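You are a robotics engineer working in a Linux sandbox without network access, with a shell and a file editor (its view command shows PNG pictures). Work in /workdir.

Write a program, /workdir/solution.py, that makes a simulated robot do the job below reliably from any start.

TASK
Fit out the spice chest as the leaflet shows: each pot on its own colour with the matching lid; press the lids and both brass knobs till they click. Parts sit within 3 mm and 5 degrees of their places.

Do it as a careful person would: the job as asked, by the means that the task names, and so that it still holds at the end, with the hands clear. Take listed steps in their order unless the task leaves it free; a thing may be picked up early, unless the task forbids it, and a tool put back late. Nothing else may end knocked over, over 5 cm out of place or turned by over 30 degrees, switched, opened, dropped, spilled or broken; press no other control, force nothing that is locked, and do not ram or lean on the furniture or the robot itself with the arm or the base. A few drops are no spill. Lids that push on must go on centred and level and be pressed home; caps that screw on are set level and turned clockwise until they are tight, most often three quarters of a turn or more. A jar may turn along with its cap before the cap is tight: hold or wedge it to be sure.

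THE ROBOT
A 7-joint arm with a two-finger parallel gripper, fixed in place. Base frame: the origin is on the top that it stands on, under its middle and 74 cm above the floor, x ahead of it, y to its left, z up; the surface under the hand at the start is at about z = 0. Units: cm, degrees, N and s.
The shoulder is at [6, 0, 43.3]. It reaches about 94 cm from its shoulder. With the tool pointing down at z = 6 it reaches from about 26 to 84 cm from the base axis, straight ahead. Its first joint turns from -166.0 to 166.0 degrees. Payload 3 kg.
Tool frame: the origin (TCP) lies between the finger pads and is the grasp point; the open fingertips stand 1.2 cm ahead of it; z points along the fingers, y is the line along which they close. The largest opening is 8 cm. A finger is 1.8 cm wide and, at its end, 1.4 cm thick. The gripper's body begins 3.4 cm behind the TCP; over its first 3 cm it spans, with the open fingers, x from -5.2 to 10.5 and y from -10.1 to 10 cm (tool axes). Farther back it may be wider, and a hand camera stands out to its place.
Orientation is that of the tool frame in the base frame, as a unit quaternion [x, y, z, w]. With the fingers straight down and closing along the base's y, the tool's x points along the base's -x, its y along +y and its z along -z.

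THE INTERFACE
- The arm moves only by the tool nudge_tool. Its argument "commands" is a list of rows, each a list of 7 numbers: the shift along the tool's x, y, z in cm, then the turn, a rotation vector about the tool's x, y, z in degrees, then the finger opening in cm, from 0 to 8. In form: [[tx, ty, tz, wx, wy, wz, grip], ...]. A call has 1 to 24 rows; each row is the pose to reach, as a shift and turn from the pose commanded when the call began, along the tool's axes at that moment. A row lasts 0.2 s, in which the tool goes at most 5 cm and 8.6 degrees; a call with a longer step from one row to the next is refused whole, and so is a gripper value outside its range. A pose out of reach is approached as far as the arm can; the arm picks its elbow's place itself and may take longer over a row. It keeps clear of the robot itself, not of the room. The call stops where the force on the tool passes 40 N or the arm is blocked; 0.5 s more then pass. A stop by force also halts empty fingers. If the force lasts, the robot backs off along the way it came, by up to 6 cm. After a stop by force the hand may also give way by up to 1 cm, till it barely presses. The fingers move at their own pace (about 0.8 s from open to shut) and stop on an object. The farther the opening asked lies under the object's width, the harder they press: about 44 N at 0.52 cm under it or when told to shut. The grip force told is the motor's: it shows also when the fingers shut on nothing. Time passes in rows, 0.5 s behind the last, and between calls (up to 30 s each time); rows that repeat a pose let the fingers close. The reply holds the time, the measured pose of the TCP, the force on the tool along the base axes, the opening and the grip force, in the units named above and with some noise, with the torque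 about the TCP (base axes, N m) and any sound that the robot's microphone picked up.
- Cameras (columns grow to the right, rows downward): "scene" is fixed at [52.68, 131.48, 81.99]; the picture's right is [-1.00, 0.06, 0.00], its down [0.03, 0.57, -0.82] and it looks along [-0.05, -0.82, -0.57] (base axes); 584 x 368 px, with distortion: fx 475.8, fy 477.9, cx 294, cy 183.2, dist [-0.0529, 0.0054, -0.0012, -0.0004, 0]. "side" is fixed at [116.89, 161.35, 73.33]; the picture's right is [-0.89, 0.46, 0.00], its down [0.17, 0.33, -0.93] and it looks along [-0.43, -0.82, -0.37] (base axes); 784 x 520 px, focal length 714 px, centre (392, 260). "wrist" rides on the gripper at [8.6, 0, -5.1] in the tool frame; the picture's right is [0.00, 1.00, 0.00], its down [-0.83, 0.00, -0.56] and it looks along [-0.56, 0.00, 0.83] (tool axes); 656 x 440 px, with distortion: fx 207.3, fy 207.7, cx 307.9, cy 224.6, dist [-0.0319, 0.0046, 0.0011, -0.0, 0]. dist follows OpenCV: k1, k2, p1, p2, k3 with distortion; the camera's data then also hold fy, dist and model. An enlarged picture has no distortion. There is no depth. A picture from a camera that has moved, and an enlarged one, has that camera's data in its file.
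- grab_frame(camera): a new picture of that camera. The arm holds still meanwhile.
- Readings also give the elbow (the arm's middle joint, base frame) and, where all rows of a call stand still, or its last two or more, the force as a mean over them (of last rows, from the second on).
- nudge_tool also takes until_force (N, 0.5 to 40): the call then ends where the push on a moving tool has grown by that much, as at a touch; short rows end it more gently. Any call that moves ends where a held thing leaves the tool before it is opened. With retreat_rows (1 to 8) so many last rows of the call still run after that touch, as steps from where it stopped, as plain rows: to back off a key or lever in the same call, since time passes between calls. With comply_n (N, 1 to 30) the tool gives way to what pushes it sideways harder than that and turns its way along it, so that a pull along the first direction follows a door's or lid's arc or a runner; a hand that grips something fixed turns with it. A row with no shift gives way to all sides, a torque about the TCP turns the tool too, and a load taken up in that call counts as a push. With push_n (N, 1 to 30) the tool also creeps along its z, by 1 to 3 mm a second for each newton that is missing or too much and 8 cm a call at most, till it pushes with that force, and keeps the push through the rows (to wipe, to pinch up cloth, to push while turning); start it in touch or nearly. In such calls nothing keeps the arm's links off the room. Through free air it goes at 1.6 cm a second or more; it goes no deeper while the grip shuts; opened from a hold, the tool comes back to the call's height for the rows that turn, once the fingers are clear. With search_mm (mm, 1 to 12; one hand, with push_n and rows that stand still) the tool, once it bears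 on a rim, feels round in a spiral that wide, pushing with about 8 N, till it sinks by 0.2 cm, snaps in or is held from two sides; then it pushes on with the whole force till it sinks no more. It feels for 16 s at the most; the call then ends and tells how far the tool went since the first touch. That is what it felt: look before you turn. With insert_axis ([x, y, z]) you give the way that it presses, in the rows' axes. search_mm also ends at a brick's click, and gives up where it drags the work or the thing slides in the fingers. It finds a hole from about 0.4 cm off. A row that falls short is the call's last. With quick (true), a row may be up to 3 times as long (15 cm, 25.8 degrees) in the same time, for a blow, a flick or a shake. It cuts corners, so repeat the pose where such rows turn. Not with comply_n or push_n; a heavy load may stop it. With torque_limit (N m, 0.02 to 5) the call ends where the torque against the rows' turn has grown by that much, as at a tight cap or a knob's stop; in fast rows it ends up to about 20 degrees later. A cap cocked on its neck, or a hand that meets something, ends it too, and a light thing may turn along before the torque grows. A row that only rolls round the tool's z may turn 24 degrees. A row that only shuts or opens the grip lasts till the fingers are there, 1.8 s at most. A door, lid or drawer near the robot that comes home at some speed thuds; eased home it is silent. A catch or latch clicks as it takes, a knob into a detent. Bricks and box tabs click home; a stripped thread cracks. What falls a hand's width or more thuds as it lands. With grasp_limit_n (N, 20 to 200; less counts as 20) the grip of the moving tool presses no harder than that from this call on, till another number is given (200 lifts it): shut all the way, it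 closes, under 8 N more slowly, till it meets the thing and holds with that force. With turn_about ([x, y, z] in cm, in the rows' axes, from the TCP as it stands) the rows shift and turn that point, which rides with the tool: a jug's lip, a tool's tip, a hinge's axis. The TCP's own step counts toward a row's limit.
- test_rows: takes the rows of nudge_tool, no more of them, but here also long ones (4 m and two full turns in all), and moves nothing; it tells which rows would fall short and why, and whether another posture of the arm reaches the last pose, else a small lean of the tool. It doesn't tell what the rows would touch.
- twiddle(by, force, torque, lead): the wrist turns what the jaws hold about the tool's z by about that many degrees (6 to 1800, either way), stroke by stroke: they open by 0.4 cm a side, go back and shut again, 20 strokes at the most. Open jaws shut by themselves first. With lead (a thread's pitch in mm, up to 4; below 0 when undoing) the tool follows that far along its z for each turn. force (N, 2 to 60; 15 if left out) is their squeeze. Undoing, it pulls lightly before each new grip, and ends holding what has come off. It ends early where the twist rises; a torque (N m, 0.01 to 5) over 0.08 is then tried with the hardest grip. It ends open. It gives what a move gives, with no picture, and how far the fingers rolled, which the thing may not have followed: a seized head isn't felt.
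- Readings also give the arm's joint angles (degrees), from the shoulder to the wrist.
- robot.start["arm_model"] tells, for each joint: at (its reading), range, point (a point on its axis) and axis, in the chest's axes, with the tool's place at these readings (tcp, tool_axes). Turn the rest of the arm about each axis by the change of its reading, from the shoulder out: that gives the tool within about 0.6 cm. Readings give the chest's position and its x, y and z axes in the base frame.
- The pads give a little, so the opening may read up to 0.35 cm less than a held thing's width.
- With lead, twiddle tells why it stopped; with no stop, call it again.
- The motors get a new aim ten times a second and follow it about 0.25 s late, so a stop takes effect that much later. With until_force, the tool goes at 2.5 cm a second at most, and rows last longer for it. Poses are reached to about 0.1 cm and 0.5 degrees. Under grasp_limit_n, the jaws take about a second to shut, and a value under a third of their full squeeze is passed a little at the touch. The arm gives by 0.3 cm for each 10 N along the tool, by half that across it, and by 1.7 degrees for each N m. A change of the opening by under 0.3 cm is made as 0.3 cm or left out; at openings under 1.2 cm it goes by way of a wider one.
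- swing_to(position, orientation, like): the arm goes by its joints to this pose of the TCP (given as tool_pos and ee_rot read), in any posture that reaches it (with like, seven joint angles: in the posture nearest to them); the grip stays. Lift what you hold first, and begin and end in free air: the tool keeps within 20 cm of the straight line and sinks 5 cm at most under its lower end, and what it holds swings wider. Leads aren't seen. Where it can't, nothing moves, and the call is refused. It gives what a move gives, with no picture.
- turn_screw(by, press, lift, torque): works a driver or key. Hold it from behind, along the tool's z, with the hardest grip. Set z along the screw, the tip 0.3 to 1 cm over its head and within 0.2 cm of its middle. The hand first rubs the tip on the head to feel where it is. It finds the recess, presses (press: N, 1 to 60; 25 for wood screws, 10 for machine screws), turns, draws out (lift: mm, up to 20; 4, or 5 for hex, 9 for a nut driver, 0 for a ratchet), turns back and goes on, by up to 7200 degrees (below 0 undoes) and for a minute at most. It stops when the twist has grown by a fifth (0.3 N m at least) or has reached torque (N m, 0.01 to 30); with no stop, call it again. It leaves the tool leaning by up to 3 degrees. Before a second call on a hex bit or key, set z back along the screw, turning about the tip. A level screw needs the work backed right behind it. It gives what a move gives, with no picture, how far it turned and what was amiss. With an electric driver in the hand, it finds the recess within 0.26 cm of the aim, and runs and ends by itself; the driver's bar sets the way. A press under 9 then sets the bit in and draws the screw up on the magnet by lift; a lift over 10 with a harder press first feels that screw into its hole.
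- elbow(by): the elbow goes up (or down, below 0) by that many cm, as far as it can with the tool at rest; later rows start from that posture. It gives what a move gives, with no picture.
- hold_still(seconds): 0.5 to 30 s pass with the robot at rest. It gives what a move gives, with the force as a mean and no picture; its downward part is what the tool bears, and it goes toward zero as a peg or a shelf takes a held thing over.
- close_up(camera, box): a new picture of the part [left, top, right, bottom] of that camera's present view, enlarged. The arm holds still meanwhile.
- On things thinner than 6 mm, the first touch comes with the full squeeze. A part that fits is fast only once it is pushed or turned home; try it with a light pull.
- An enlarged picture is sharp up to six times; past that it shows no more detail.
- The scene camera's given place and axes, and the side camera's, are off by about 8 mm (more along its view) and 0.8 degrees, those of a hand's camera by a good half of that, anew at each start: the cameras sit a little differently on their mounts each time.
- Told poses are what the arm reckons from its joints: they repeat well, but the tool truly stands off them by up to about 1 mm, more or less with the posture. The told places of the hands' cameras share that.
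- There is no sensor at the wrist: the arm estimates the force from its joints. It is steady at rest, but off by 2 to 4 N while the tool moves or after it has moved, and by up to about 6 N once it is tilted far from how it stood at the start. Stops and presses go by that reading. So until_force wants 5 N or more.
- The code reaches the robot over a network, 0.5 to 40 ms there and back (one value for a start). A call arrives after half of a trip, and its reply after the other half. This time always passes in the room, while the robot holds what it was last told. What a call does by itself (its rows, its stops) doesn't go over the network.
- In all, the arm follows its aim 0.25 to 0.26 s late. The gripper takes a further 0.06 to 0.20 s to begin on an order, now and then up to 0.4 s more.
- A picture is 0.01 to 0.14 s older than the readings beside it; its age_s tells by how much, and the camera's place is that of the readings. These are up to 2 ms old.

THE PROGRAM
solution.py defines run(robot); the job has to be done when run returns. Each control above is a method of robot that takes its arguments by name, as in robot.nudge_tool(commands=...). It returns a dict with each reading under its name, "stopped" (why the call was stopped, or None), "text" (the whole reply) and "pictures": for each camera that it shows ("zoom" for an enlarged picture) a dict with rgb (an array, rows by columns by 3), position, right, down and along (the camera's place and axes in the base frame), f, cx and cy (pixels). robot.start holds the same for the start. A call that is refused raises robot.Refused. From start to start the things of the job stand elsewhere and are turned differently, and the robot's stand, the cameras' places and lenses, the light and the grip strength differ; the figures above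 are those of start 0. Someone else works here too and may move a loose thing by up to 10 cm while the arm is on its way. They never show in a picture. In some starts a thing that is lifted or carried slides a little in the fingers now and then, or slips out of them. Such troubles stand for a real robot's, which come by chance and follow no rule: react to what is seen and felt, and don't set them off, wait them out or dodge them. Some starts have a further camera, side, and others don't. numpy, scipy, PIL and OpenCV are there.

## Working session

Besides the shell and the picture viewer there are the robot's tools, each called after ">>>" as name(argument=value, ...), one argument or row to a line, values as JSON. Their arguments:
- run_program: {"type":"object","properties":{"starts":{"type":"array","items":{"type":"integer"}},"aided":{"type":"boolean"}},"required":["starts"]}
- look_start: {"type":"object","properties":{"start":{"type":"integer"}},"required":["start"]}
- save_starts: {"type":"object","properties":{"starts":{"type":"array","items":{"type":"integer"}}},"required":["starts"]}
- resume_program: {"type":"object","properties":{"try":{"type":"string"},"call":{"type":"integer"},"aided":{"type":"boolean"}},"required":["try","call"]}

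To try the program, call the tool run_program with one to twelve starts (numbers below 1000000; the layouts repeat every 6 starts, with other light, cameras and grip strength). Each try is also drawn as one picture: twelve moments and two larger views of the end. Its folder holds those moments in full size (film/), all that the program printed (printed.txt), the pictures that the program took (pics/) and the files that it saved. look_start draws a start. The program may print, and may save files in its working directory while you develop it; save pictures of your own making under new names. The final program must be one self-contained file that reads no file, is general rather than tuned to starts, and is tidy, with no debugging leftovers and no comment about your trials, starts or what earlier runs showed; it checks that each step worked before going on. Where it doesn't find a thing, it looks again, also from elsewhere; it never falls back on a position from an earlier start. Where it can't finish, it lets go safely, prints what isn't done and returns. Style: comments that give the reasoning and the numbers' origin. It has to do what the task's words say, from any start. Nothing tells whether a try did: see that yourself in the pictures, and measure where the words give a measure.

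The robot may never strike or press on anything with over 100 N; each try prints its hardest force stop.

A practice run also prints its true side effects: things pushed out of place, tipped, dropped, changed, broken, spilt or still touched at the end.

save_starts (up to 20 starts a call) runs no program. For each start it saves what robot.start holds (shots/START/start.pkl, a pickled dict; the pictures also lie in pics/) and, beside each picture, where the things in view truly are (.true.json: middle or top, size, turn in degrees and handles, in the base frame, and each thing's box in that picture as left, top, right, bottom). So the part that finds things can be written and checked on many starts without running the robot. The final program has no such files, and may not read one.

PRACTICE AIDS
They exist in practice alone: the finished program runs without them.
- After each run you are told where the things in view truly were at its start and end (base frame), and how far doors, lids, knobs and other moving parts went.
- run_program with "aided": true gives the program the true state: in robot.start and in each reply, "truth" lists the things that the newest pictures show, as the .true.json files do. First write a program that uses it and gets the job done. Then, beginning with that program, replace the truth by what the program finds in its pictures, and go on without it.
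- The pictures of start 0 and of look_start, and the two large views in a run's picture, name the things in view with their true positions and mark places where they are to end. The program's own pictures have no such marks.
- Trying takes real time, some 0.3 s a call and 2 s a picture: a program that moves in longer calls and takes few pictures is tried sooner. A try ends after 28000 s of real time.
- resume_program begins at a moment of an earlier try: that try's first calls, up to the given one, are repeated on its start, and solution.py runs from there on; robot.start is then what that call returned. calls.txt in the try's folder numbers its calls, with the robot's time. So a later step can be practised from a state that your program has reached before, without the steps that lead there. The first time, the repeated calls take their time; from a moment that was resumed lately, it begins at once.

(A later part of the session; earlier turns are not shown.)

```bash
cd /workdir; cat src/a_geom.py src/b_vision.py
```

```text
"""Fits out the spice chest in the leaflet's order: dividers, pots, lids, cover, brass knobs.

Each thing is known by its shape. The same shape is matched to the edges in the hand camera's
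pictures (on the table, in the fingers and in the chest) and keeps the hand clear of it.
Units are cm, degrees and N. A pose is a 4 x 4 matrix in the base frame.
"""
from collections import Counter
from functools import lru_cache
from itertools import product
from typing import NamedTuple

import cv2
import numpy as np
from scipy.optimize import least_squares, linear_sum_assignment
from scipy.spatial.distance import cdist
from scipy.spatial.transform import Rotation

# ---------------------------------------------------------------------------------- geometry

UP = np.array([0.0, 0.0, 1.0])
norm = np.linalg.norm


def frame(shift=(0, 0, 0), turn=(0, 0, 0)):
    """The pose with this origin and this rotation vector."""
    pose = np.eye(4)
    pose[:3, :3] = cv2.Rodrigues(np.radians(np.array(turn, float)))[0]
    pose[:3, 3] = shift
    return pose


def upright(x, y, z=0.0, yaw=0.0):
    return frame((x, y, z), (0, 0, yaw))


def hand_pose(point, yaw, lean=0.0):
    """The tool pointing down, its camera looking towards `yaw`; a lean lifts the camera's side."""
    return frame(point, (0, 0, yaw)) @ frame(turn=(0, 180 + lean, 0))


def raised(pose, by):
    return frame((0, 0, by)) @ pose


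def inverse(pose):
    return np.linalg.inv(pose)


def apply(pose, points):
    return np.asarray(points, float) @ pose[:3, :3].T + pose[:3, 3]


def offset(first, second):
    """Shift and rotation vector that lead from the first pose to the second, in the first's axes."""
    step = inverse(first) @ second
    return np.r_[step[:3, 3], Rotation.from_matrix(step[:3, :3]).as_rotvec(degrees=True)]


def wrap(angle, period=360.0):
    return (angle + period / 2) % period - period / 2


def heading(vector):
    return np.degrees(np.arctan2(vector[1], vector[0]))


def toward(angle):
    return np.array([np.cos(np.radians(angle)), np.sin(np.radians(angle)), 0.0])


def yaw_of(pose):
    """Heading of a pose, taken from its y axis, which stays level when the hand leans."""
    return heading(pose[:3, 1]) - 90


def tilt_of(pose):
    return np.degrees(np.arccos(np.clip(pose[2, 2], -1, 1)))


def apart(first, second):
    """Level distance between two poses."""
    return norm(first[:2, 3] - second[:2, 3])


def is_near(first, second):
    """Whether two poses agree to 5 mm or 5 degrees, which is less than the open fingers leave free."""
    return norm(offset(first, second) / (1, 1, 1, 10, 10, 10)) < 0.5


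def spaced(low, high, step):
    return np.linspace(low, high, int(np.ceil((high - low) / step)) + 1)


def around(radius, step):
    """Level shifts in a honeycomb of that radius, the shortest first."""
    counts = range(-int(2 * radius / step), int(2 * radius / step) + 1)
    shifts = [step * (i * toward(0) + j * toward(60)) for i in counts for j in counts]
    return sorted((shift for shift in shifts if norm(shift) < 1.001 * radius), key=norm)


# ------------------------------------------------------------------------------------ shapes

class Solid:
    """A box or an upright cylinder, given by its extents along the axes of `pose`."""

    def __init__(self, x, y, z, is_round=False, pose=np.eye(4)):
        low, high = np.sort([x, y, z], axis=1).T
        self.half = (high - low) / 2
        self.pose = pose @ frame((low + high) / 2)
        self.back = inverse(self.pose)
        self.is_round = is_round

    def distance(self, points):
        local = apply(self.back, points)
        over = np.abs(local) - self.half
        if self.is_round:
            over = np.c_[norm(local[:, :2], axis=1) - self.half[0], over[:, 2]]
        return norm(np.maximum(over, 0), axis=1) + np.minimum(over.max(axis=1), 0)

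    def hides(self, points, eye, grown):
        """Which sight lines pass through the solid, grown by that much on all sides."""
        start, half = apply(self.back, eye), self.half + grown
        ray = apply(self.back, points) - start + 1e-9
        ends = np.stack([(-half - start) / ray, (half - start) / ray])
        enter, leave = ends.min(axis=0).max(axis=1), ends.max(axis=0).min(axis=1)
        if self.is_round:
            square, along = (ray[:, :2] ** 2).sum(axis=1), ray[:, :2] @ start[:2]
            root = np.sqrt(np.maximum(along ** 2 - square * (start[:2] @ start[:2] - half[0] ** 2), 0))
            enter = np.maximum(enter, (-along - root) / square)
            leave = np.minimum(leave, (-along + root) / square)
        return (enter > 0) & (enter < np.minimum(leave, 1))

    def skin(self, step):
        """Points all over the surface."""
        grid = np.stack(np.meshgrid(*[spaced(-h, h, step) for h in self.half]), -1).reshape(-1, 3)
        grid = grid[np.isclose(np.abs(grid), self.half).any(axis=1)]
        if self.is_round:
            grid[:, :2] /= np.maximum(norm(grid[:, :2], axis=1) / self.half[0], 1)[:, None]
        return apply(self.pose, grid)


def block(half_x, half_y, low, high):
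    return Solid((-half_x, half_x), (-half_y, half_y), (low, high))


def cylinder(radius, low, high, x=0.0, y=0.0):
    return Solid((x - radius, x + radius), (y - radius, y + radius), (low, high), is_round=True)


def line(start, end, step=0.5):
    """An edge, as rows of a point and the edge's direction there."""
    start, span = np.array(start, float), np.subtract(end, start)
    count = max(3, int(norm(span) / step))
    points = start + span * ((np.arange(count) + 1) / (count + 1))[:, None]
    return np.c_[points, np.tile(span / norm(span), (count, 1))]


def chain(corners, z, step=0.5):
    return np.vstack([line((*a, z), (*b, z), step) for a, b in zip(corners, corners[1:])])


def rectangle(left, right, near, far, z, step=0.5):
    return chain([(left, near), (right, near), (right, far), (left, far), (left, near)], z, step)


def ring(radius, z, x=0.0, y=0.0, count=48):
    angle = np.arange(count) * 2 * np.pi / count
    cos, sin = np.cos(angle), np.sin(angle)
    return np.c_[x + radius * cos, y + radius * sin, np.full(count, z), -sin, cos, np.zeros(count)]


def moved(pose, edges):
    return np.c_[apply(pose, edges[:, :3]), edges[:, 3:] @ pose[:3, :3].T]


class Shape:
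    """A thing's solids and edges, about the middle of its foot.

    The edges at height `key` are its plainest outline from above. It looks the same after a
    turn by `period`; 0 stands for a round thing. Where the outline tells little from afar, `patch`
    gives a mix of red, green and blue, points where that is strong and points where it is weak.
    """

    def __init__(self, solids, edges=(), key=0.0, period=0, grain=0.8, patch=None):
        self.solids, self.key, self.period, self.patch = solids, key, period, patch
        self.edges = np.vstack([np.empty((0, 6)), *edges])
        self.skin = np.vstack([solid.skin(grain) for solid in solids])
        self.height = self.skin[:, 2].max()
        self.radius = norm(self.skin[:, :2], axis=1).max()

    def middle(self, pose):
        return apply(pose, self.height / 2 * UP)

    def lowest(self, pose):
        return apply(pose, self.skin)[:, 2].min()

    def lying(self, pitch=0.0, roll=0.0):
        """Its pose on the table, with its middle over the origin, when it is tipped by these angles."""
        pose = frame(turn=(0, pitch, 0)) @ frame(turn=(roll, 0, 0)) @ frame(-self.height / 2 * UP)
        return raised(pose, -self.lowest(pose))

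    def turned_over(self, pose):
        return pose @ frame(self.height * UP, (180, 0, 0))

    def spun_level(self, pose):
        """The same pose, with a round thing that is tipped spun till its y axis is level."""
        return pose @ upright(0, 0, 0, heading(-pose[2])) if not self.period and 15 < tilt_of(pose) < 165 else pose

    def distance(self, pose, points):
        local = apply(inverse(pose), points)
        return np.min([solid.distance(local) for solid in self.solids], axis=0)

    def hides(self, pose, points, eye, grown):
        points, eye = apply(inverse(pose), points), apply(inverse(pose), eye)
        return np.any([solid.hides(points, eye, grown) for solid in self.solids], axis=0)

    def outline(self, pose, eye):
        """The edges that show from `eye`, with the cylinders' sides, in the base frame."""
        edges, local = [self.edges], apply(inverse(pose), eye)
        for solid in self.solids:
            middle, (radius, _, half) = solid.pose[:3, 3], solid.half
            away = norm((local - middle)[:2])
            # From nearly overhead a cylinder's sides shrink to nothing.
            if solid.is_round and half > 0.4 and away > radius + 0.25 * abs(local[2]):
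                for sign in (-1, 1):
                    angle = heading(local - middle) + sign * np.degrees(np.arccos(radius / away))
                    side = middle + radius * toward(angle)
                    edges.append(line(side - half * UP, side + half * UP, half / 4))
        edges = moved(pose, np.vstack(edges))
        return edges[~self.hides(pose, edges[:, :3], eye, -0.02)]


def nearest(shape, pose, other):
    """Of the poses in which the shape looks the same, the one that is turned most like the other."""
    turn = yaw_of(other) - yaw_of(pose)
    return pose @ upright(0, 0, 0, turn - wrap(turn, shape.period) if shape.period else turn)


class Thing:
    """A shape at a pose; the pose is None while it isn't known."""

    def __init__(self, shape, pose=None, name=""):
        self.shape, self.pose, self.name = shape, pose, name
        self.riders = []                      # the things that move with it
        self.lost_at = None                   # where it was before it went missing
        self.fallen = False                   # whether it may lie any way up, or on something
        self.lead = 0.0                       # by how much the last pictures favour its pose over the one turned over

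    def shift_to(self, pose):
        for rider in self.riders:
            rider.pose = pose @ inverse(self.pose) @ rider.pose
        self.pose = pose

    @property
    def skin(self):
        return apply(self.pose, self.shape.skin)

    @property
    def middle(self):
        return self.shape.middle(self.pose)

    def distance(self, points):
        return self.shape.distance(self.pose, points)


# The kit's sizes were measured in enlarged pictures that were rectified to the parts' faces.
SIDES = (-1, 1)
PITCH = 6.5                                   # from one compartment to the next
SPOTS = [(x * PITCH, y * PITCH / 2) for x in (-1, 0, 1) for y in SIDES]
FLOOR, WALL_TOP = 2.0, 4.2                    # heights in the base
PIN_X, PIN_HEIGHT = 12.5, 1.4                 # the pins: from the base's middle, and over the cover's tabs
DIVIDER_HEIGHT, RACK_FLOOR = 3.2, 0.5         # the dividers wait upright in a rack
POT_HEIGHT, PLUG = 5.0, 0.6                   # a lid's plug goes that deep into its pot
TAB = 0.4                                     # thickness of the cover's tabs, on which the knobs sit


def base_shape():
    solids = [block(13.8, 7.35, 0, FLOOR)]
    edges = [rectangle(-10.6, 10.6, -7.35, 7.35, WALL_TOP), rectangle(-9.5, 9.5, -6.25, 6.25, WALL_TOP)]
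    edges += [ring(radius, FLOOR + 0.02, x, y, 32) for x, y in SPOTS for radius in (2.0, 2.6)]
    for s in SIDES:
        solids += [Solid((9.5 * s, 10.6 * s), (-7.35, 7.35), (0, WALL_TOP)),
                   Solid((-10.6, 10.6), (6.25 * s, 7.35 * s), (0, WALL_TOP)),
                   Solid((10.0 * s, 13.8 * s), (-1.3, 1.3), (0, WALL_TOP))]
        edges += [chain([(10.6 * s, -w), (13.8 * s, -w), (13.8 * s, w), (10.6 * s, w)], z, step)
                  for w, z, step in ((1.3, WALL_TOP, 0.25), (7.35, FLOOR, 0.5))]
    return Shape(solids, edges, WALL_TOP, 180)


def divider_shape(half, notches, notch_heights):
    """A board 0.5 thick, with notches 0.6 wide that go half way through its height."""
    z = DIVIDER_HEIGHT
    cuts = [x + 0.3 * s for x in notches for s in SIDES]
    ends = [-half, *(cuts if z in notch_heights else ()), half]            # of the top's stretches
    edges = [line((x, -0.2, z), (x, 0.2, z), 0.06) for x in ends]
    edges += [line((half * s, -0.2, 0), (half * s, 0.2, 0), 0.06) for s in SIDES]
    for y in (-0.25, 0.25):
        edges += [line((a, y, z), (b, y, z), 0.25) for a, b in zip(ends[::2], ends[1::2])]
        edges += [line((-half, y, 0), (half, y, 0), 0.6)] + [line((half * s, y, 0), (half * s, y, z), 0.3) for s in SIDES]
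        edges += [line(*((x, y, height) for height in notch_heights), 0.2) for x in cuts]
    return Shape([block(half, 0.25, 0, z)], edges, z, 180)


def cover_shape():
    solids = [block(1.4, 7.35, 5.0, 5.4), cylinder(1.1, 5.4, 7.7)]
    edges = [rectangle(-10.6, 10.6, -7.35, 7.35, 5.4)]
    for s in SIDES:
        solids += [Solid((1.4 * s, 10.6 * s), (-7.35, 7.35), (0, 5.4)),
                   Solid((10.6 * s, 13.8 * s), (-1.3, 1.3), (0, TAB))]
        edges += [rectangle(1.4 * s, 10.1 * s, -6.85, 6.85, 5.4), ring(0.5, TAB, PIN_X * s, count=8),
                  chain([(10.6 * s, -1.3), (13.8 * s, -1.3), (13.8 * s, 1.3), (10.6 * s, 1.3)], TAB)]
    return Shape(solids, edges, 5.4, 180)


def leaflet_shape():
    """A sheet of 42 x 31 that leans back by 30 degrees, with its dark "from above" panel."""
    sheet = frame(turn=(60, 0, 0))
    edges = [rectangle(-21, 21, 0, 30.9, 0, 0.7), rectangle(6.3, 19.1, 1.45, 8.5, 0, 0.4)]
    solids = [Solid((-21, 21), (0, 30.9), (-0.5, 0), pose=sheet), Solid((-21, 21), (4, 18), (0, 5))]
    panel, paper = (moved(sheet, rectangle(6.3 - d, 19.1 + d, 1.45 - d, 8.5 + d, 0, 2.5))[:, :3] for d in (-0.8, 0.6))
    return Shape(solids, [moved(sheet, edge) for edge in edges], 0.0, 360, 3, ((0, -0.5, -0.5), panel, paper))


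@lru_cache(maxsize=None)
def hand_shape(opening):
    """The hand in the tool frame: body, wrist, the box on its back, the camera, the fingers."""
    solids = [block(2.0, 10.1, -6, -3.4), block(2.4, 10.3, -11.5, -6), cylinder(4.6, -30, -11),
              block(2.6, 9.2, -14.5, -11.5), Solid((-5.25, -2.4), (-1.7, 1.7), (-8.3, -4.4)),
              Solid((-1.3, 1.3), (-1.3, 1.3), (-1.3, 1.3), pose=frame((9.2, 0, -6.7), (0, -34, 0))),
              Solid((-3, 3), (-0.6, 0.6), (-0.5, 0.5), pose=frame((5.6, 0, -8.4), (0, -21, 0)))]
    for s in SIDES:
        pad = s * opening / 2
        solids += [Solid((-0.9, 0.9), (pad, pad + 1.4 * s), (-0.6, 1.2)),
                   Solid((-1.0, 1.0), (pad + 0.8 * s, pad + 2.0 * s), (-1.5, -0.6)),
                   Solid((-1.1, 1.1), (pad + 1.2 * s, pad + 2.6 * s), (-3.4, -1.5))]
    return Shape(solids)


BASE, COVER, LEAFLET = base_shape(), cover_shape(), leaflet_shape()
LONG, SHORT = DIVIDERS = divider_shape(9.85, (-3.25, 3.25), (1.6, 3.2)), divider_shape(6.6, (0,), (0, 1.6))
STRETCH = Shape([block(1, 0.25, 0, DIVIDER_HEIGHT)],                        # 2 cm of a divider's length
                [line((-1, y, z), (1, y, z), 0.06) for y in (-0.25, 0.25) for z in (0, DIVIDER_HEIGHT)], DIVIDER_HEIGHT)
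< truncated lines 343-481 >
...tells nothing of a thing


class Fit(NamedTuple):
    pose: np.ndarray
    score: float        # the share of the outline in view that met an edge
    shown: float        # the share of the outline that was in view


def best(fits):
    return max(fits, key=lambda found: found.score, default=Fit(None, 0.0, 0.0))


def discounted(found):
    """Where a shape may lie any way up, even half of its outline can meet edges by chance."""
    return found._replace(score=found.score * min(1, found.shown / 0.7) ** 0.7)


def fit(view, shape, pose, give=STANDING, reach=0.5, others=(), pivot=None):
    """Draws a shape's outline onto the picture's edges, from up to `reach` cm off.

    `give` holds for the axes of `pivot`, else for level ones at the shape's key outline.
    """
    pivot = upright(*apply(pose, shape.key * UP), yaw_of(pose)) if pivot is None else pivot
    local, change, stiffness = inverse(pivot) @ pose, np.zeros(6), np.diag(1 / np.square(give))
    for width in (reach, reach / 3):
        edges = shape.outline(pose, view.eye)
        shown = view.shows(edges[:, :3], others)
        if shown.sum() < 12:
            return Fit(pose, 0.0, 0.0)
        edges = edges[shown]
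        points = edges[:, :3]
        pixels, normals = view.normals(edges)
        rates = np.stack([((view.project(points + 0.01 * axis) - pixels) * normals).sum(axis=1) / 0.01
                          for axis in pivot[:3, :3].T], axis=1)
        scale = np.median(norm(rates, axis=1))
        rates = np.c_[rates, np.radians(np.cross(apply(inverse(pivot), points) - change[:3], rates))]
        sharp = 0.6 + 0.015 * scale                    # the blur, and 0.15 mm of error in the sizes
        wide = max(width * scale, 3 * sharp)
        distances, weights = view.crossings(pixels, normals, wide)
        step = np.zeros(6)
        # Each point is drawn to all edges near it, ever more narrowly; points with none drop out.
        for spread in np.geomspace(wide / 2, sharp, 8).tolist() + [sharp] * 3:
            pull = weights * np.exp(-0.5 * ((distances - (rates @ step)[:, None]) / spread) ** 2)
            total = pull.sum(axis=1) + 1e-9
            weighted = rates.T * total / (total + 0.3) / (2 * spread) ** 2
            step = np.linalg.solve(weighted @ rates + stiffness,
                                   weighted @ ((pull * distances).sum(axis=1) / total) - stiffness @ change)
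        change = change + step
        pose = pivot @ frame(change[:3], change[3:]) @ local
    # Points that fall together in the picture count as one, and a small part of an outline may meet edges by chance.
    crowd = np.maximum(1 - cdist(pixels, pixels) / (0.3 * scale), 0).sum(axis=1)
    return Fit(pose, np.average(pull.max(axis=1), weights=1 / crowd) * min(1, shown.mean() / 0.3), shown.mean())


def best_fit(view, shape, pose, give=STANDING, reach=0.5, others=(), pivot=None):
    """The best of fits from all over the reach, since a shadow or a rim's second edge can trap a single one."""
    found, middle = fit(view, shape, pose, give, reach, others, pivot), 0
    for radius, step in ((reach, 0.3), (reach / 4, reach / 8)) if found.shown > HIDDEN else ():
        found = best([found] + [fit(view, shape, frame(middle + shift) @ pose, give, 0.7 * step, others, pivot)
                                for shift in around(radius, step)])
        middle = (found.pose - pose)[:3, 3] * (1, 1, 0)
    return found


def by_edges(view, outlines, middle, span):
    """Rows of (match, x, y, index): the shifts, up to `span`, at which one of the outlines meets edges.

    Picture and outlines are cast onto the level plane through `middle`. An outline in that plane
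    holds wherever it is shifted, one with depth only nearby. Edge directions are compared as
    doubled angles, so it doesn't matter which side is the brighter.
    """
    def cast(points):
        return (view.eye - middle + (points - view.eye) * (view.eye[2] - middle[2]) / (view.eye[2] - points[:, 2:]))[:, :2]

    size = max(norm(cast(edges[:, :3]), axis=1).max() for edges in outlines)
    cell = 0.3 if size > 12 else 0.2 if size > 2 else 0.1
    rim = int(size / cell) + 2
    plane = level_grid(middle, int(span / cell) + rim, cell)
    pixels = view.project(plane)
    tones = sample(view.tones, pixels)
    dx, dy = slopes(tones - cv2.GaussianBlur(tones, (0, 0), 2))            # without the soft shadows
    weight = view.heeds(pixels) / ((dx * dx + dy * dy).sum(axis=2) + np.float32(2 * view.grain) ** 2)
    fields = [cv2.GaussianBlur(part.sum(axis=2) * weight, (0, 0), 0.8) for part in (dx * dx - dy * dy, 2 * dx * dy)]
    found = []
    for index, edges in enumerate(outlines):
        points = cast(edges[:, :3])
        angles = 2 * np.radians(heading((cast(edges[:, :3] + 0.01 * edges[:, 3:]) - points).T) + 90)
        match = 0
        for field, values in zip(fields, (np.cos(angles), np.sin(angles))):
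            kernel = np.zeros((2 * rim + 1, 2 * rim + 1), np.float32)
            np.add.at(kernel.T, tuple(np.rint(points.T / cell).astype(int) + rim), values)
            match = match + cv2.matchTemplate(field, kernel, cv2.TM_CCORR) / len(edges)
        rows, columns = np.nonzero((match == cv2.dilate(match, np.ones((7, 7)))) & (match > 0.12))
        found += [(match[r, c], *(plane[r + rim, c + rim] - middle)[:2], index) for r, c in zip(rows, columns)]
    return sorted(found, reverse=True)


def by_patch(view, patch, poses, span, cell):
    """Rows of (contrast, x, y, index): the shifts of one of the poses at which a patch stands out from even surroundings."""
    mix, inside, outside = patch
    tone, centre = view.tones @ np.float32(mix), inside.mean(axis=0)
    places = level_grid(poses[0][:3, 3] + centre * UP, int(span / cell), cell)
    pixels = view.project(places)
    # Only places with the right tone are worth trying; OpenCV takes up to 32767 rows of them.
    places = places[view.heeds(pixels) & (sample(tone, pixels) > np.quantile(tone, 0.3) + 0.15)]
    places = places[::len(places) // 32000 + 1]
    found = []
    for index, pose in enumerate(poses if len(places) else ()):
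        shifts = places - apply(pose, centre)
        inner, outer = (sample(tone, view.project(shifts[:, None] + apply(pose, points))) for points in (inside, outside))
        contrast = inner.mean(axis=1) - inner.std(axis=1) - outer.mean(axis=1) - outer.std(axis=1)
        found += [(contrast[i], *shifts[i, :2], index) for i in np.flatnonzero(contrast > 0.15)]
    return sorted(found, reverse=True)


def level_grid(middle, count, cell):
    axis = np.arange(-count, count + 1) * cell
    return middle + np.stack(np.broadcast_arrays(axis, axis[:, None], 0), -1)


def guesses(view, shape, middle, span, foot, count, others=()):
    """The likeliest upright poses of a shape within `span` of `middle`."""
    turned = [upright(*middle[:2], foot, yaw) for yaw in np.arange(0, shape.period or 1, 5 if shape.patch else 2.5)]
    centre = apply(turned[0], shape.key * UP)
    if shape.patch:
        found = by_patch(view, shape.patch, turned, span, min(0.8, shape.radius / 4))
    else:
        key = shape.edges[np.abs(shape.edges[:, 2] - shape.key) < 0.01]
        found = by_edges(view, [moved(pose, key) for pose in turned], centre, span)
    if found and others and not shape.period:
        # A round outline is some known thing's if the sight line through it ends on that thing.
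        sights = centre + np.array(found)[:, 1:] * (1, 1, 0) - view.eye
        ends = view.eye - sights * view.eye[2] / sights[:, 2:]
        taken = np.any([other.shape.hides(other.pose, ends, view.eye, 0) for other in others], axis=0)
        found = [row for row, is_taken in zip(found, taken) if not is_taken]
    poses = [upright(x, y) @ turned[index] for _, x, y, index in found[:15 * count]]
    if not shape.patch:
        # The rest of the outline tells the thing from others that share some of its lines.
        poses.sort(key=lambda pose: -likeness(view, shape, pose))
    kept = []
    for pose in poses:
        if all(apart(pose, other) > 1.2 or abs(wrap(yaw_of(pose) - yaw_of(other), shape.period or 1)) > 8
               for other in kept):
            kept.append(pose)
        if len(kept) == count:
            break
    return kept


def fallen_guesses(view, shape, spots, span):
    """For each way that a shape can lie or lean, its likeliest poses within `span` of one of the spots."""
    step = 30 / np.hypot(shape.radius, shape.height / 2)                   # a turn that shifts its corners by 0.5 cm
    for lie in (shape.lying(*angles) for angles in LIES[shape][:3] + PROPPED.get(shape, [])):
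        poses = [upright(0, 0, 0, yaw) @ lie for yaw in np.arange(0, shape.period or (1 if abs(lie[2, 2]) > 0.99 else 360), step)]
        found = []
        for spot in spots:
            outlines = [shape.outline(frame(spot) @ pose, view.eye) for pose in poses]
            found += [(match, frame(spot + (x, y, 0)) @ poses[index])
                      for match, x, y, index in by_edges(view, outlines, spot + shape.middle(lie), span)[:10]]
        yield from (pose for _, pose in sorted(found, key=lambda row: -row[0])[:10])


def fit_tumbled(view, shape, pose, others):
    """A fit that is free in all ways. A board looks much the same when it leans by as much to the other side."""
    pivot, middle = upright(*shape.middle(pose)), frame(shape.height / 2 * UP)
    starts = [pose @ middle @ frame(turn=(roll, 0, 0)) @ inverse(middle) for roll in range(-75, 90, 15) if shape in DIVIDERS]
    fits = [best_fit(view, shape, pose, TUMBLED, 0.6, others, pivot)]
    fits += [fit(view, shape, start, TUMBLED, 0.6, others, pivot) for start in starts]
    return max((fit(view, shape, found.pose, TUMBLED, 0.2, others, pivot) for found in fits),
               key=lambda found: discounted(found).score)


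def fit_resting(view, shape, pose, floor, others):
    """The fit nearest to a pose in which the shape rests on a level floor."""
    middle = shape.middle(pose)
    lie = max((shape.lying(*angles) for angles in LIES[shape]), key=lambda lie: lie[2, :3] @ pose[2, :3])
    # A picture tells distance poorly, so it is shifted along the sight line.
    goal = view.eye + (middle - view.eye) * (view.eye[2] - floor - shape.middle(lie)[2]) / (view.eye[2] - middle[2])
    turn = Rotation.align_vectors(UP, pose[:3, :3] @ lie[2, :3])[0].as_rotvec(degrees=True)
    return best_fit(view, shape, frame(goal, turn) @ frame(-middle) @ pose, STANDING, 0.3, others)


def likeness(view, shape, pose):
    """A quick measure of how much of the outline has an edge within a few pixels."""
    pixels, normals = view.normals(shape.outline(pose, view.eye)[::3])
    inside = view.heeds(pixels)
    return (view.crossings(pixels, normals, 2)[1].max(axis=1) ** 2 * inside).sum() / max(inside.sum(), 0.6 * len(inside))


def fit_held(view, shape, pose, others):
    """The pose of a part in the fingers, and whether it has slid or tipped from the given one."""
    tool = view.hand.pose
    pads = upright(*apply(tool, (0, 0, 0.5)), yaw_of(tool))
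    firm = best_fit(view, shape, pose, (0.08, 0.1, 0.05, 0.3, 0.3, 1), 0.2, others, pads)
    give = (0.5, 0.2, 0.5, 2, 8, 3)
    fits = [fit(view, shape, pads @ frame((0, 0, -drop), (0, pitch, 0)) @ inverse(pads) @ pose, give, 0.3, others, pads)
            for drop in (-0.3, 0, 0.3, 0.6, 0.9) for pitch in (0, -5, 5, -11, 11, -18, 18, -26, 26)]
    fits.sort(key=lambda found: -found.score)
    loose = best(fit(view, shape, found.pose, give, 0.15, others, pads) for found in fits[:5])
    # Along the sight line a small part is seen poorly, so it has to fit clearly better to count as slid.
    slid = loose.score > max(firm.score + 0.08, PLAIN) and loose.shown > 0.3
    log('   firm %.2f %.2f loose %.2f %.2f' % (firm[1:] + loose[1:]), 'v%d' % view.n, 'SLID' * int(slid))
    return (loose if slid else firm).pose, slid


def wood_end(view, pose, start, due):
    """Where the plain wood of a divider's top stops: at the first sharp edge from `start` on, else at `due`."""
    xs = np.linspace(start, due + 4 * np.sign(due), 3000)
    points = apply(pose, np.outer(xs, (1, 0, 0)) + DIVIDER_HEIGHT * UP)
    way = np.cumsum(norm(np.gradient(view.project(points), axis=0), axis=1) * view.shows(points))
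    picks = np.searchsorted(way, np.arange(0.5, way[-1], 0.5))         # two to a pixel
    if len(picks) < 8:
        return due
    colours = np.mean([view.colours(points[picks] + y * pose[:3, 1]) for y in np.linspace(-0.15, 0.15, 21)], axis=0)
    # Taking off the slope at a coarser scale leaves out soft shadows.
    fine, coarse = (norm(np.gradient(cv2.GaussianBlur(np.log(colours[None] + 25), (0, 0), blur)[0], axis=0), axis=1)
                    for blur in (2, 12))
    slope = 2 * (fine - coarse)
    peaks = (slope >= np.roll(slope, 1)) & (slope > np.roll(slope, -1)) & (slope > 0.03)
    return xs[picks[peaks.argmax()]] if peaks.any() else due


def fit_held_divider(look, shape, pose, eye):
    """The pose of a divider in the fingers, and whether it has slid or tipped from the given one.

    The camera is just over its near end and sees only its top; each end gets a picture of its own.
    The top's width roughly tells the near end's height. The sight line to the far end (or notch)
    is flat: if that seems farther off than it can be, it stands higher.
    """
    sign = np.sign(apply(inverse(pose), eye)[0])
    near, far = sign * np.array([9.85, -3.0] if shape is LONG else [6.6, -6.6])
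    top = upright(0, 0, DIVIDER_HEIGHT)
    near_view, far_view = (look(apply(pose @ top, [(x - 1, 0, 0), (x + 1, 0, 0)])) for x in (near - 0.5 * sign, far))
    near_part, far_part = upright(near - sign, 0), upright(far + sign, 0)

    seen = best(fit(near_view, STRETCH, pose @ near_part @ upright(0, y), (0.001, 0.2, 1, 0.001, 0.001, 0.001), 0.15)
                for y in (0, -0.15, 0.15, -0.3, 0.3))
    _, aside, higher = offset(pose @ near_part, seen.pose)[:3]
    _, eye_y, eye_z = apply(inverse(pose @ top), eye)
    pose = pose @ upright(0, eye_y + (aside - eye_y) * eye_z / (eye_z - higher))
    pose = pose @ upright(wood_end(near_view, pose, near - 1.5 * sign, near) - near, 0)
    end = pose @ upright(near, 0)
    pose = best(fit(far_view, STRETCH, end @ upright(0, 0, 0, yaw) @ upright(-near, 0) @ far_part, (0.001,) * 5 + (1,), 0.2,
                    pivot=end) for yaw in (0, -0.7, 0.7, -1.4, 1.4)).pose @ inverse(far_part)

    (eye_x, _, eye_z), (pads_x, _, pads_z) = apply(inverse(pose @ top), [eye, apply(far_view.hand.pose, (-1.5, 0, -0.2))])
    seeming = wood_end(far_view, pose, eye_x + (pads_x - eye_x) * eye_z / (eye_z - pads_z), far)
    rise = eye_z * (seeming - far) / (seeming - eye_x)
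    log('   near %.2f far %.2f score %.2f' % (higher, rise, seen.score), 'v%d' % near_view.n)
    # The near end's height is unsure by 5 mm, the far end's by 1 mm.
    return raised(pose, np.clip(rise, -0.5, 0.5)), abs(higher) > 0.9 or abs(rise) > 0.15
```

```bash
cd /workdir; sed -n 338,370p src/a_geom.py; sed -n 1,120p src/b_vision.py
```

```text
BASE, COVER, LEAFLET = base_shape(), cover_shape(), leaflet_shape()
LONG, SHORT = DIVIDERS = divider_shape(9.85, (-3.25, 3.25), (1.6, 3.2)), divider_shape(6.6, (0,), (0, 1.6))
STRETCH = Shape([block(1, 0.25, 0, DIVIDER_HEIGHT)],                        # 2 cm of a divider's length
                [line((-1, y, z), (1, y, z), 0.06) for y in (-0.25, 0.25) for z in (0, DIVIDER_HEIGHT)], DIVIDER_HEIGHT)
RACK = Shape([block(4.5, 2.0, 0, RACK_FLOOR)]                               # the part that holds one divider
             + [Solid((-4.5, 4.5), (0.32 * s, 0.92 * s), (0, 1.5)) for s in SIDES],
             [rectangle(-4.5, 4.5, 0.32 * s, 0.92 * s, 1.5) for s in SIDES])
POT = Shape([cylinder(2.2, 0, 0.25), cylinder(2.4, 0.25, POT_HEIGHT)],
            [ring(2.2, 0), ring(2.29, POT_HEIGHT)] + [ring(2.4, z) for z in (0.25, 1.2, 4.0, POT_HEIGHT)], POT_HEIGHT)
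LID = Shape([cylinder(2.04, 0, PLUG), cylinder(2.45, PLUG, 0.9), cylinder(0.8, 0.9, 2.1)],
            [ring(1.94, 0), ring(2.04, 0), ring(2.45, PLUG), ring(2.45, 0.9, count=72),
             ring(0.8, 0.9, count=20), ring(0.7, 2.1, count=28)], 0.9)
PIN = Shape([cylinder(0.36, 0, 1.28), cylinder(0.28, 1.28, PIN_HEIGHT)],
            [ring(0.36, 1.28, count=12), ring(0.28, PIN_HEIGHT, count=24)], PIN_HEIGHT)
KNOB = Shape([cylinder(0.9, 0, 1.55), cylinder(0.7, 1.55, 1.75)],
             [ring(0.43, 0, count=16), ring(0.9, 0, count=32), ring(0.9, 1.55, count=32), ring(0.7, 1.75, count=32)], 1.55,
             patch=((0.5, 0.5, -1), ring(0.45, 1, count=6)[:, :3], ring(2.2, 1, count=16)[:, :3]))
# The robot's stand: a round foot, the plate that overhangs the table, the arm's foot and a post.
STAND = Shape([cylinder(12.5, 0, 6.5), Solid((-19, 14.7), (-13.2, 21), (6.5, 10.3)),
               cylinder(8.8, 10, 43, 6), cylinder(3, 10, 120, -13, 17)], grain=10)
# The leaflet stands at the back of the table, so all that lies behind it counts as wall.
WALL = Shape([Solid((-150, 150), (17, 150), (0, 150))], grain=150)

# The ways a part can come to lie on a level top, as pitch and roll. At 146 a lid rests on rim and knob.
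LIES = {POT: [(0, 0), (90, 0), (180, 0)], KNOB: [(0, 0), (90, 0), (180, 0)], LID: [(0, 0), (146, 0), (180, 0)],
        LONG: [(0, 0), (0, 90), (90, 0), (0, -90), (-90, 0), (180, 0)], COVER: [(0, 0)]}
LIES[SHORT] = LIES[LONG]
PROPPED = {POT: [(45, 0)], LID: [(45, 0)], LONG: [(0, 45), (0, -45)], SHORT: [(0, 45), (0, -45)]}


# ------------------------------------------------------------------------------------ vision

class Lens:
    """The projection of a picture, with the camera's pose (axes: right, down, along)."""

    def __init__(self, picture, camera):
        self.camera = camera
        self.size = np.array(picture["rgb"].shape[1::-1])
        self.focal = np.array([picture["f"], picture.get("fy", picture["f"])])
        self.centre = np.array([picture["cx"], picture["cy"]]) - 0.5
        self.dist = np.array(picture.get("dist", np.zeros(5)), float)

    @property
    def eye(self):
        return self.camera[:3, 3]

    def project(self, points):
        local = apply(inverse(self.camera), points)
        depth = np.maximum(local[..., 2], 0.4 * norm(local[..., :2], axis=-1) + 1e-6)
        x, y = local[..., 0] / depth, local[..., 1] / depth
        k1, k2, p1, p2, k3 = self.dist
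        r = x * x + y * y
        gain = 1 + r * (k1 + r * (k2 + r * k3))
        bent = [x * gain + 2 * p1 * x * y + p2 * (r + 2 * x * x), y * gain + p1 * (r + 2 * y * y) + 2 * p2 * x * y]
        return np.stack(bent, -1) * self.focal + self.centre


class View(Lens):
    """One picture of the hand camera; `hand` is the hand as it stood in it."""

    def __init__(self, picture, camera, hand):
        super().__init__(picture, camera)
        self.picture, self.hand = picture, hand
        self.rgb = picture["rgb"].astype(np.float32)
        # Taken against the brightness round it, an edge is as strong in the shade as in the light.
        smooth = cv2.GaussianBlur(self.rgb, (0, 0), 0.7) + 25
        self.tones = np.log(smooth)
        self.slopes = [slope / cv2.GaussianBlur(smooth, (0, 0), 7) for slope in slopes(smooth)]
        # Most of a picture is plain, so its median slope is the camera's grain.
        self.grain = 0.006 + 1.5 * np.median(norm(self.slopes[0][::4, ::4], axis=2))
        self.heeded = np.pad(np.ones(self.size[::-1] - 8, np.uint8), 4)

    def heeds(self, pixels):
        columns, rows = np.moveaxis(np.clip(np.rint(pixels), 0, self.size - 1).astype(int), -1, 0)
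        return self.heeded[rows, columns] > 0

    def ignore(self, things):
        """From now on passes over whatever lies within 3.5 mm of these things' outlines."""
        for thing in things:
            points = thing.shape.outline(thing.pose, self.eye)[:, :3]
            points = points[self.shows(points, things)]
            for pixel, radius in zip(self.project(points), 0.35 * self.focal[0] / norm(points - self.eye, axis=1)):
                cv2.circle(self.heeded, np.rint(pixel).astype(int).tolist(), round(radius), 0, -1)

    def keep_to(self, hue):
        """From now on passes over whatever lies more than 5 pixels from that hue. Teak is off by twice the allowance."""
        alike = norm((hues(cv2.GaussianBlur(self.rgb, (0, 0), 1.5)) - hue) / (0.25, 0.05), axis=2) < 1
        self.heeded &= cv2.dilate(cv2.erode(alike.astype(np.uint8), np.ones((3, 3))), np.ones((13, 13)))

    def shows(self, points, others=()):
        """Which points lie in the picture, hidden neither by the hand nor by the other things."""
        shown = self.heeds(self.project(points)) & ~self.hand.shape.hides(self.hand.pose, points, self.eye, 0.05)
        for other in others:
            shown &= ~other.shape.hides(other.pose, points, self.eye, -0.02)
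        return shown

    def colours(self, points):
        return sample(self.rgb, self.project(points)[None])[0]

    def normals(self, edges):
        """Where edges lie in the picture, and the unit vectors across them."""
        pixels = self.project(edges[..., :3])
        along = self.project(edges[..., :3] + 0.01 * edges[..., 3:]) - pixels
        return pixels, along[..., ::-1] * (1, -1) / (norm(along, axis=-1, keepdims=True) + 1e-12)

    def crossings(self, pixels, normals, width):
        """The picture's edges up to `width` pixels along each normal: distances and weights (0 to 1)."""
        steps = np.arange(-np.ceil(width) - 1, np.ceil(width) + 1.1, 0.5)
        places = pixels[:, None] + normals[:, None] * steps[:, None]
        sideways = (normals[:, ::-1] * (1, -1))[:, None]
        dx, dy = (sum(sample(slope, places + k * sideways, cv2.INTER_CUBIC) for k in (-1.2, 0, 1.2)) / 3
                  for slope in self.slopes)
        nx, ny = normals[:, :1, None], normals[:, 1:, None]
        across, along = norm(dx * nx + dy * ny, axis=2), norm(dx * ny - dy * nx, axis=2)[:, 1:-1]
        before, here, after = across[:, :-2], across[:, 1:-1], across[:, 2:]
        peak = (here > before) & (here >= after)
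        vertex = 0.25 * (before - after) / np.minimum(before - 2 * here + after, -1e-9)
        return steps[1:-1] + peak * vertex, peak * here ** 2 / (here ** 2 + 4 * along ** 2 + self.grain ** 2)


def hues(rgb):
    """How warm a colour is, and how much greener than the dividers' pale wood, be that matt or shining."""
    return np.log(rgb + 1) @ np.transpose([(1, 0, -1), (-0.65, 1, -0.35)])


def slopes(image):
    return [cv2.Sobel(image, cv2.CV_32F, dx, 1 - dx) / 8 for dx in (1, 0)]


def sample(image, pixels, method=cv2.INTER_LINEAR):
    return cv2.remap(image, pixels.astype(np.float32), None, method, borderMode=cv2.BORDER_REPLICATE)


# How far a fit may shift and turn a thing along and about x, y and z (standard deviations).
STANDING = (3, 3, 0.001, 0.001, 0.001, 10)
NEARLY_STANDING = (1, 1, 0.1, 0.3, 0.3, 3)
NEARLY_LEVEL = (1, 1, 0.03, 0.001, 0.001, 3)
FREE = (1, 1, 0.5, 5, 5, 5)
TUMBLED = (1, 1, 1.5, 20, 20, 20)

# Shares of an outline that meet edges: a true fit has 0.6 to 0.9, a chance one under 0.45.
FAINT, PLAIN, SURE = 0.45, 0.53, 0.72
HIDDEN = 0.25           # with less of its outline in view, a picture tells nothing of a thing


class Fit(NamedTuple):
    pose: np.ndarray
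    score: float        # the share of the outline in view that met an edge
```

```bash
cd /workdir; cat src/c_arm.py
```

```text
# --------------------------------------------------------------------------------------- arm

class Trouble(Exception):
    """A step didn't work out, but may be tried again."""


class Cramped(Trouble):
    """The hand can't get at a part."""


class Missing(Exception):
    """A part wasn't found from any outlook."""


class Arm:
    """The robot's controls, in terms of poses."""

    def __init__(self, robot):
        self.robot = robot
        model, chest = robot.start["arm_model"], np.array(robot.start["chest position"])
        self.zero, self.limits = np.array(model["at"]), np.array(model["range"])
        self.points = np.array(model["point"]) + chest
        self.axes = model["axis"] / norm(model["axis"], axis=1, keepdims=True)
        self.tcp = frame(model["tcp"] + chest,
                         Rotation.from_matrix(np.transpose(model["tool_axes"])).as_rotvec(degrees=True))
        self.shoulder = self.points[0] * (1, 1, 0)
        self.clicked = False
        self.note(robot.start)
        self.grip = min(self.opening, 8.0)

    def note(self, reply, aim=None):
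        """Keeps a reply's readings and the commanded pose, from which rows count. Tells whether the aim was reached."""
        self.pose = frame(reply["tool_pos"], Rotation.from_quat(reply["ee_rot"]).as_rotvec(degrees=True))
        self.joints, self.force = np.array(reply["joint angles"]), np.array(reply["force"])
        self.opening = reply["opening"]
        self.listen(reply)
        if "left the tool" in reply["text"]:       # the fingers may still be closing
            self.opening = self.robot.hold_still(seconds=1.5)["opening"]
        arrived = aim is not None and not reply["stopped"] and "out of reach" not in reply["text"]
        self.aim = aim if arrived else self.pose
        return arrived

    def listen(self, reply):
        self.clicked |= any(sound in str(reply.get("heard")) for sound in ("snap", "click"))

    def forward(self, joints):
        """The tool's pose at these joint angles, with a point on each joint's axis and the axes."""
        link, points, axes = np.eye(4), [], []
        for point, axis, angle in zip(self.points, self.axes, joints - self.zero):
            points.append(apply(link, point))
            axes.append(link[:3, :3] @ axis)
            turn = frame(turn=axis * angle)
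            turn[:3, 3] = point - turn[:3, :3] @ point
            link = link @ turn
        return link @ self.tcp, np.array(points), np.array(axes)

    def posture(self, pose):
        """Joint angles for a pose with the elbow up, or None where it is out of comfortable reach."""
        bearing = heading(pose[:3, 3] - self.shoulder)
        low, high = self.limits[:, 0] + 3, self.limits[:, 1] - 3
        low[3] = 32                            # the elbow is straight at 27, and near that it can't steer
        middle = self.limits[6].mean()
        joints = np.array([bearing, 20, 0, 120, 0, 40, middle + wrap(bearing - yaw_of(pose) - middle)])
        ease = np.array([1, 1, 0.2, 1, 1, 1, 1])           # the third joint would tip the elbow sideways
        for _ in range(40):
            tool, points, axes = self.forward(joints)
            # A turn counts as the arc that it makes at the wrist's distance, 20 cm.
            miss = np.r_[pose[:3, 3] - tool[:3, 3], 20 * tool[:3, :3] @ np.radians(offset(tool, pose)[3:])]
            if norm(miss) < 0.02:
                return joints
            rates = np.r_[np.cross(axes, tool[:3, 3] - points).T, 20 * axes.T] * ease
            step = np.degrees(rates.T @ np.linalg.solve(rates @ rates.T + np.eye(6), miss)) * ease
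            joints = np.clip(joints + step * min(1, 20 / np.abs(step).max()), low, high)
        return None

    def strain(self, pose):
        """How awkward a pose is. With the elbow nearly shut or the forearm twisted, the arm drifts into odd postures."""
        joints = self.posture(pose)
        if joints is None:
            return np.inf
        folded, twisted = max(0, joints[3] - 154) / 5, joints[4] / 30
        return folded ** 2 + twisted ** 2 + abs(joints[6] - self.limits[6].mean()) / 500

    def swing(self, pose, joints=None):
        """Goes to a pose by turning all joints evenly. Tells whether it got there."""
        joints = self.posture(pose) if joints is None else joints
        if joints is None:
            raise Trouble("it is out of reach")
        halfway = (self.joints + joints) / 2
        middle = self.forward(halfway)[0]
        # An arc that strays far from the straight line is refused, so it is made in halves.
        if norm((middle - (self.pose + pose) / 2)[:3, 3]) < 10:
            try:
                return self.note(self.robot.swing_to(position=pose[:3, 3].tolist(), like=joints.tolist(),
                                                     orientation=Rotation.from_matrix(pose[:3, :3]).as_quat().tolist()), pose)
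            except self.robot.Refused:
                if np.abs(joints - self.joints).max() < 20:
                    raise
        return self.swing(middle, halfway) and self.swing(pose, joints)

    def rows(self, poses):
        return [[*offset(self.aim, pose).tolist(), float(self.grip)] for pose in poses]

    def move(self, *corners, pace=3.0, **options):
        """Goes through the poses in straight lines, by `pace` cm a row at most. Tells whether it got there."""
        path = []
        for start, end in zip((self.aim, *corners), corners):
            step = offset(start, end)
            count = int(max(norm(step[:3]) / pace, norm(step[3:]) / 7)) + 1
            path += [start @ frame(step[:3] * k / count, step[3:] * k / count) for k in range(1, count + 1)]
        for first in range(0, len(path), 24):
            poses = path[first:first + 24]
            if not self.note(self.robot.nudge_tool(commands=self.rows(poses), **options), poses[-1]):
                return False
        return True

    def settle(self, pose):
        """Comes to a pose in free air. The joints stick in small steps, but come true to 0.2 mm out of a slow descent."""
        self.move(raised(pose, 0.5), pace=1.5)
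        self.move(pose, pose, pace=0.1)
        self.aim = self.pose                   # so the next move makes good whatever is missing

    def can_reach(self, pose):
        return "would fall short" not in self.robot.test_rows(commands=self.rows([pose]))

    def set_grip(self, grip, **options):
        self.grip = grip
        return self.move(self.aim, **options)

    @property
    def hand(self):
        return Thing(hand_shape(round(self.opening, 1)), self.pose)


class Camera:
    """The hand camera. `error` leads from its told pose to its true one."""

    def __init__(self, arm):
        self.arm, self.error = arm, np.eye(4)
        self.whole = arm.robot.start["pictures"]["wrist"]
        self.told_mount = inverse(arm.pose) @ self.told(self.whole)

    @staticmethod
    def told(picture):
        axes = np.transpose([picture["right"], picture["down"], picture["along"]])
        return frame(picture["position"], Rotation.from_matrix(axes).as_rotvec(degrees=True))

    @property
    def mount(self):
        return self.told_mount @ self.error

    @property
    def eye(self):
        return (self.arm.pose @ self.mount)[:3, 3]

    def look(self, points=None):
        """A new picture, enlarged to the points if any are given."""
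        lens = Lens(self.whole, self.arm.pose @ self.mount)
        box = None
        if points is not None:
            pixels = lens.project(points)
            low, high = pixels.min(axis=0), pixels.max(axis=0)
            # Past six times an enlarged picture gains no detail.
            half = max(1.4 * ((high - low) / lens.size).max(), 1 / 6) * lens.size / 2
            if half[0] < 0.4 * lens.size[0]:
                middle = np.clip((low + high) / 2, half, lens.size - half)
                box = np.r_[middle - half, middle + half].astype(int).tolist()
        robot = self.arm.robot
        reply = robot.close_up(camera="wrist", box=box) if box else robot.grab_frame(camera="wrist")
        self.arm.listen(reply)
        picture = reply["pictures"]["zoom" if box else "wrist"]
        return View(picture, self.told(picture) @ self.error, self.arm.hand)

    def calibrate(self, sightings):
        """Finds the error that makes all views agree on one level base, and returns the base's pose.

        Each sighting is a view and the pose that the base seemed to have in it.
        """
        points, start = BASE.edges[::12, :3], sightings[0][1]

        def base(values):
            return upright(*start[:2, 3], 0, yaw_of(start)) @ upright(*values[6:])

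        def misses(values):
            rows = []
            for view, seeming in sightings:
                seen = apply(inverse(view.camera) @ seeming, points)
                due = apply(inverse(self.told(view.picture) @ frame(values[:3], values[3:6])) @ base(values), points)
                rows.append(seen / norm(seen, axis=1, keepdims=True) * norm(due, axis=1, keepdims=True) - due)
            return np.ravel(rows)

        def weighed(values):
            # A view is good to 0.4 mm, the camera's told pose to some 5 mm and half a degree, the table's height to 1 mm.
            return np.r_[misses(values) / 0.04 / len(points) ** 0.5,
                         values[:6] / (0.4, 0.4, 0.7, 0.45, 0.45, 0.45), values[8] / 0.1]

        values = least_squares(weighed, np.zeros(10)).x
        if misses(values).std() > 0.08:
            raise Trouble("the views of the base don't agree")
        self.error = frame(values[:3], values[3:6])
        return base(values)
```

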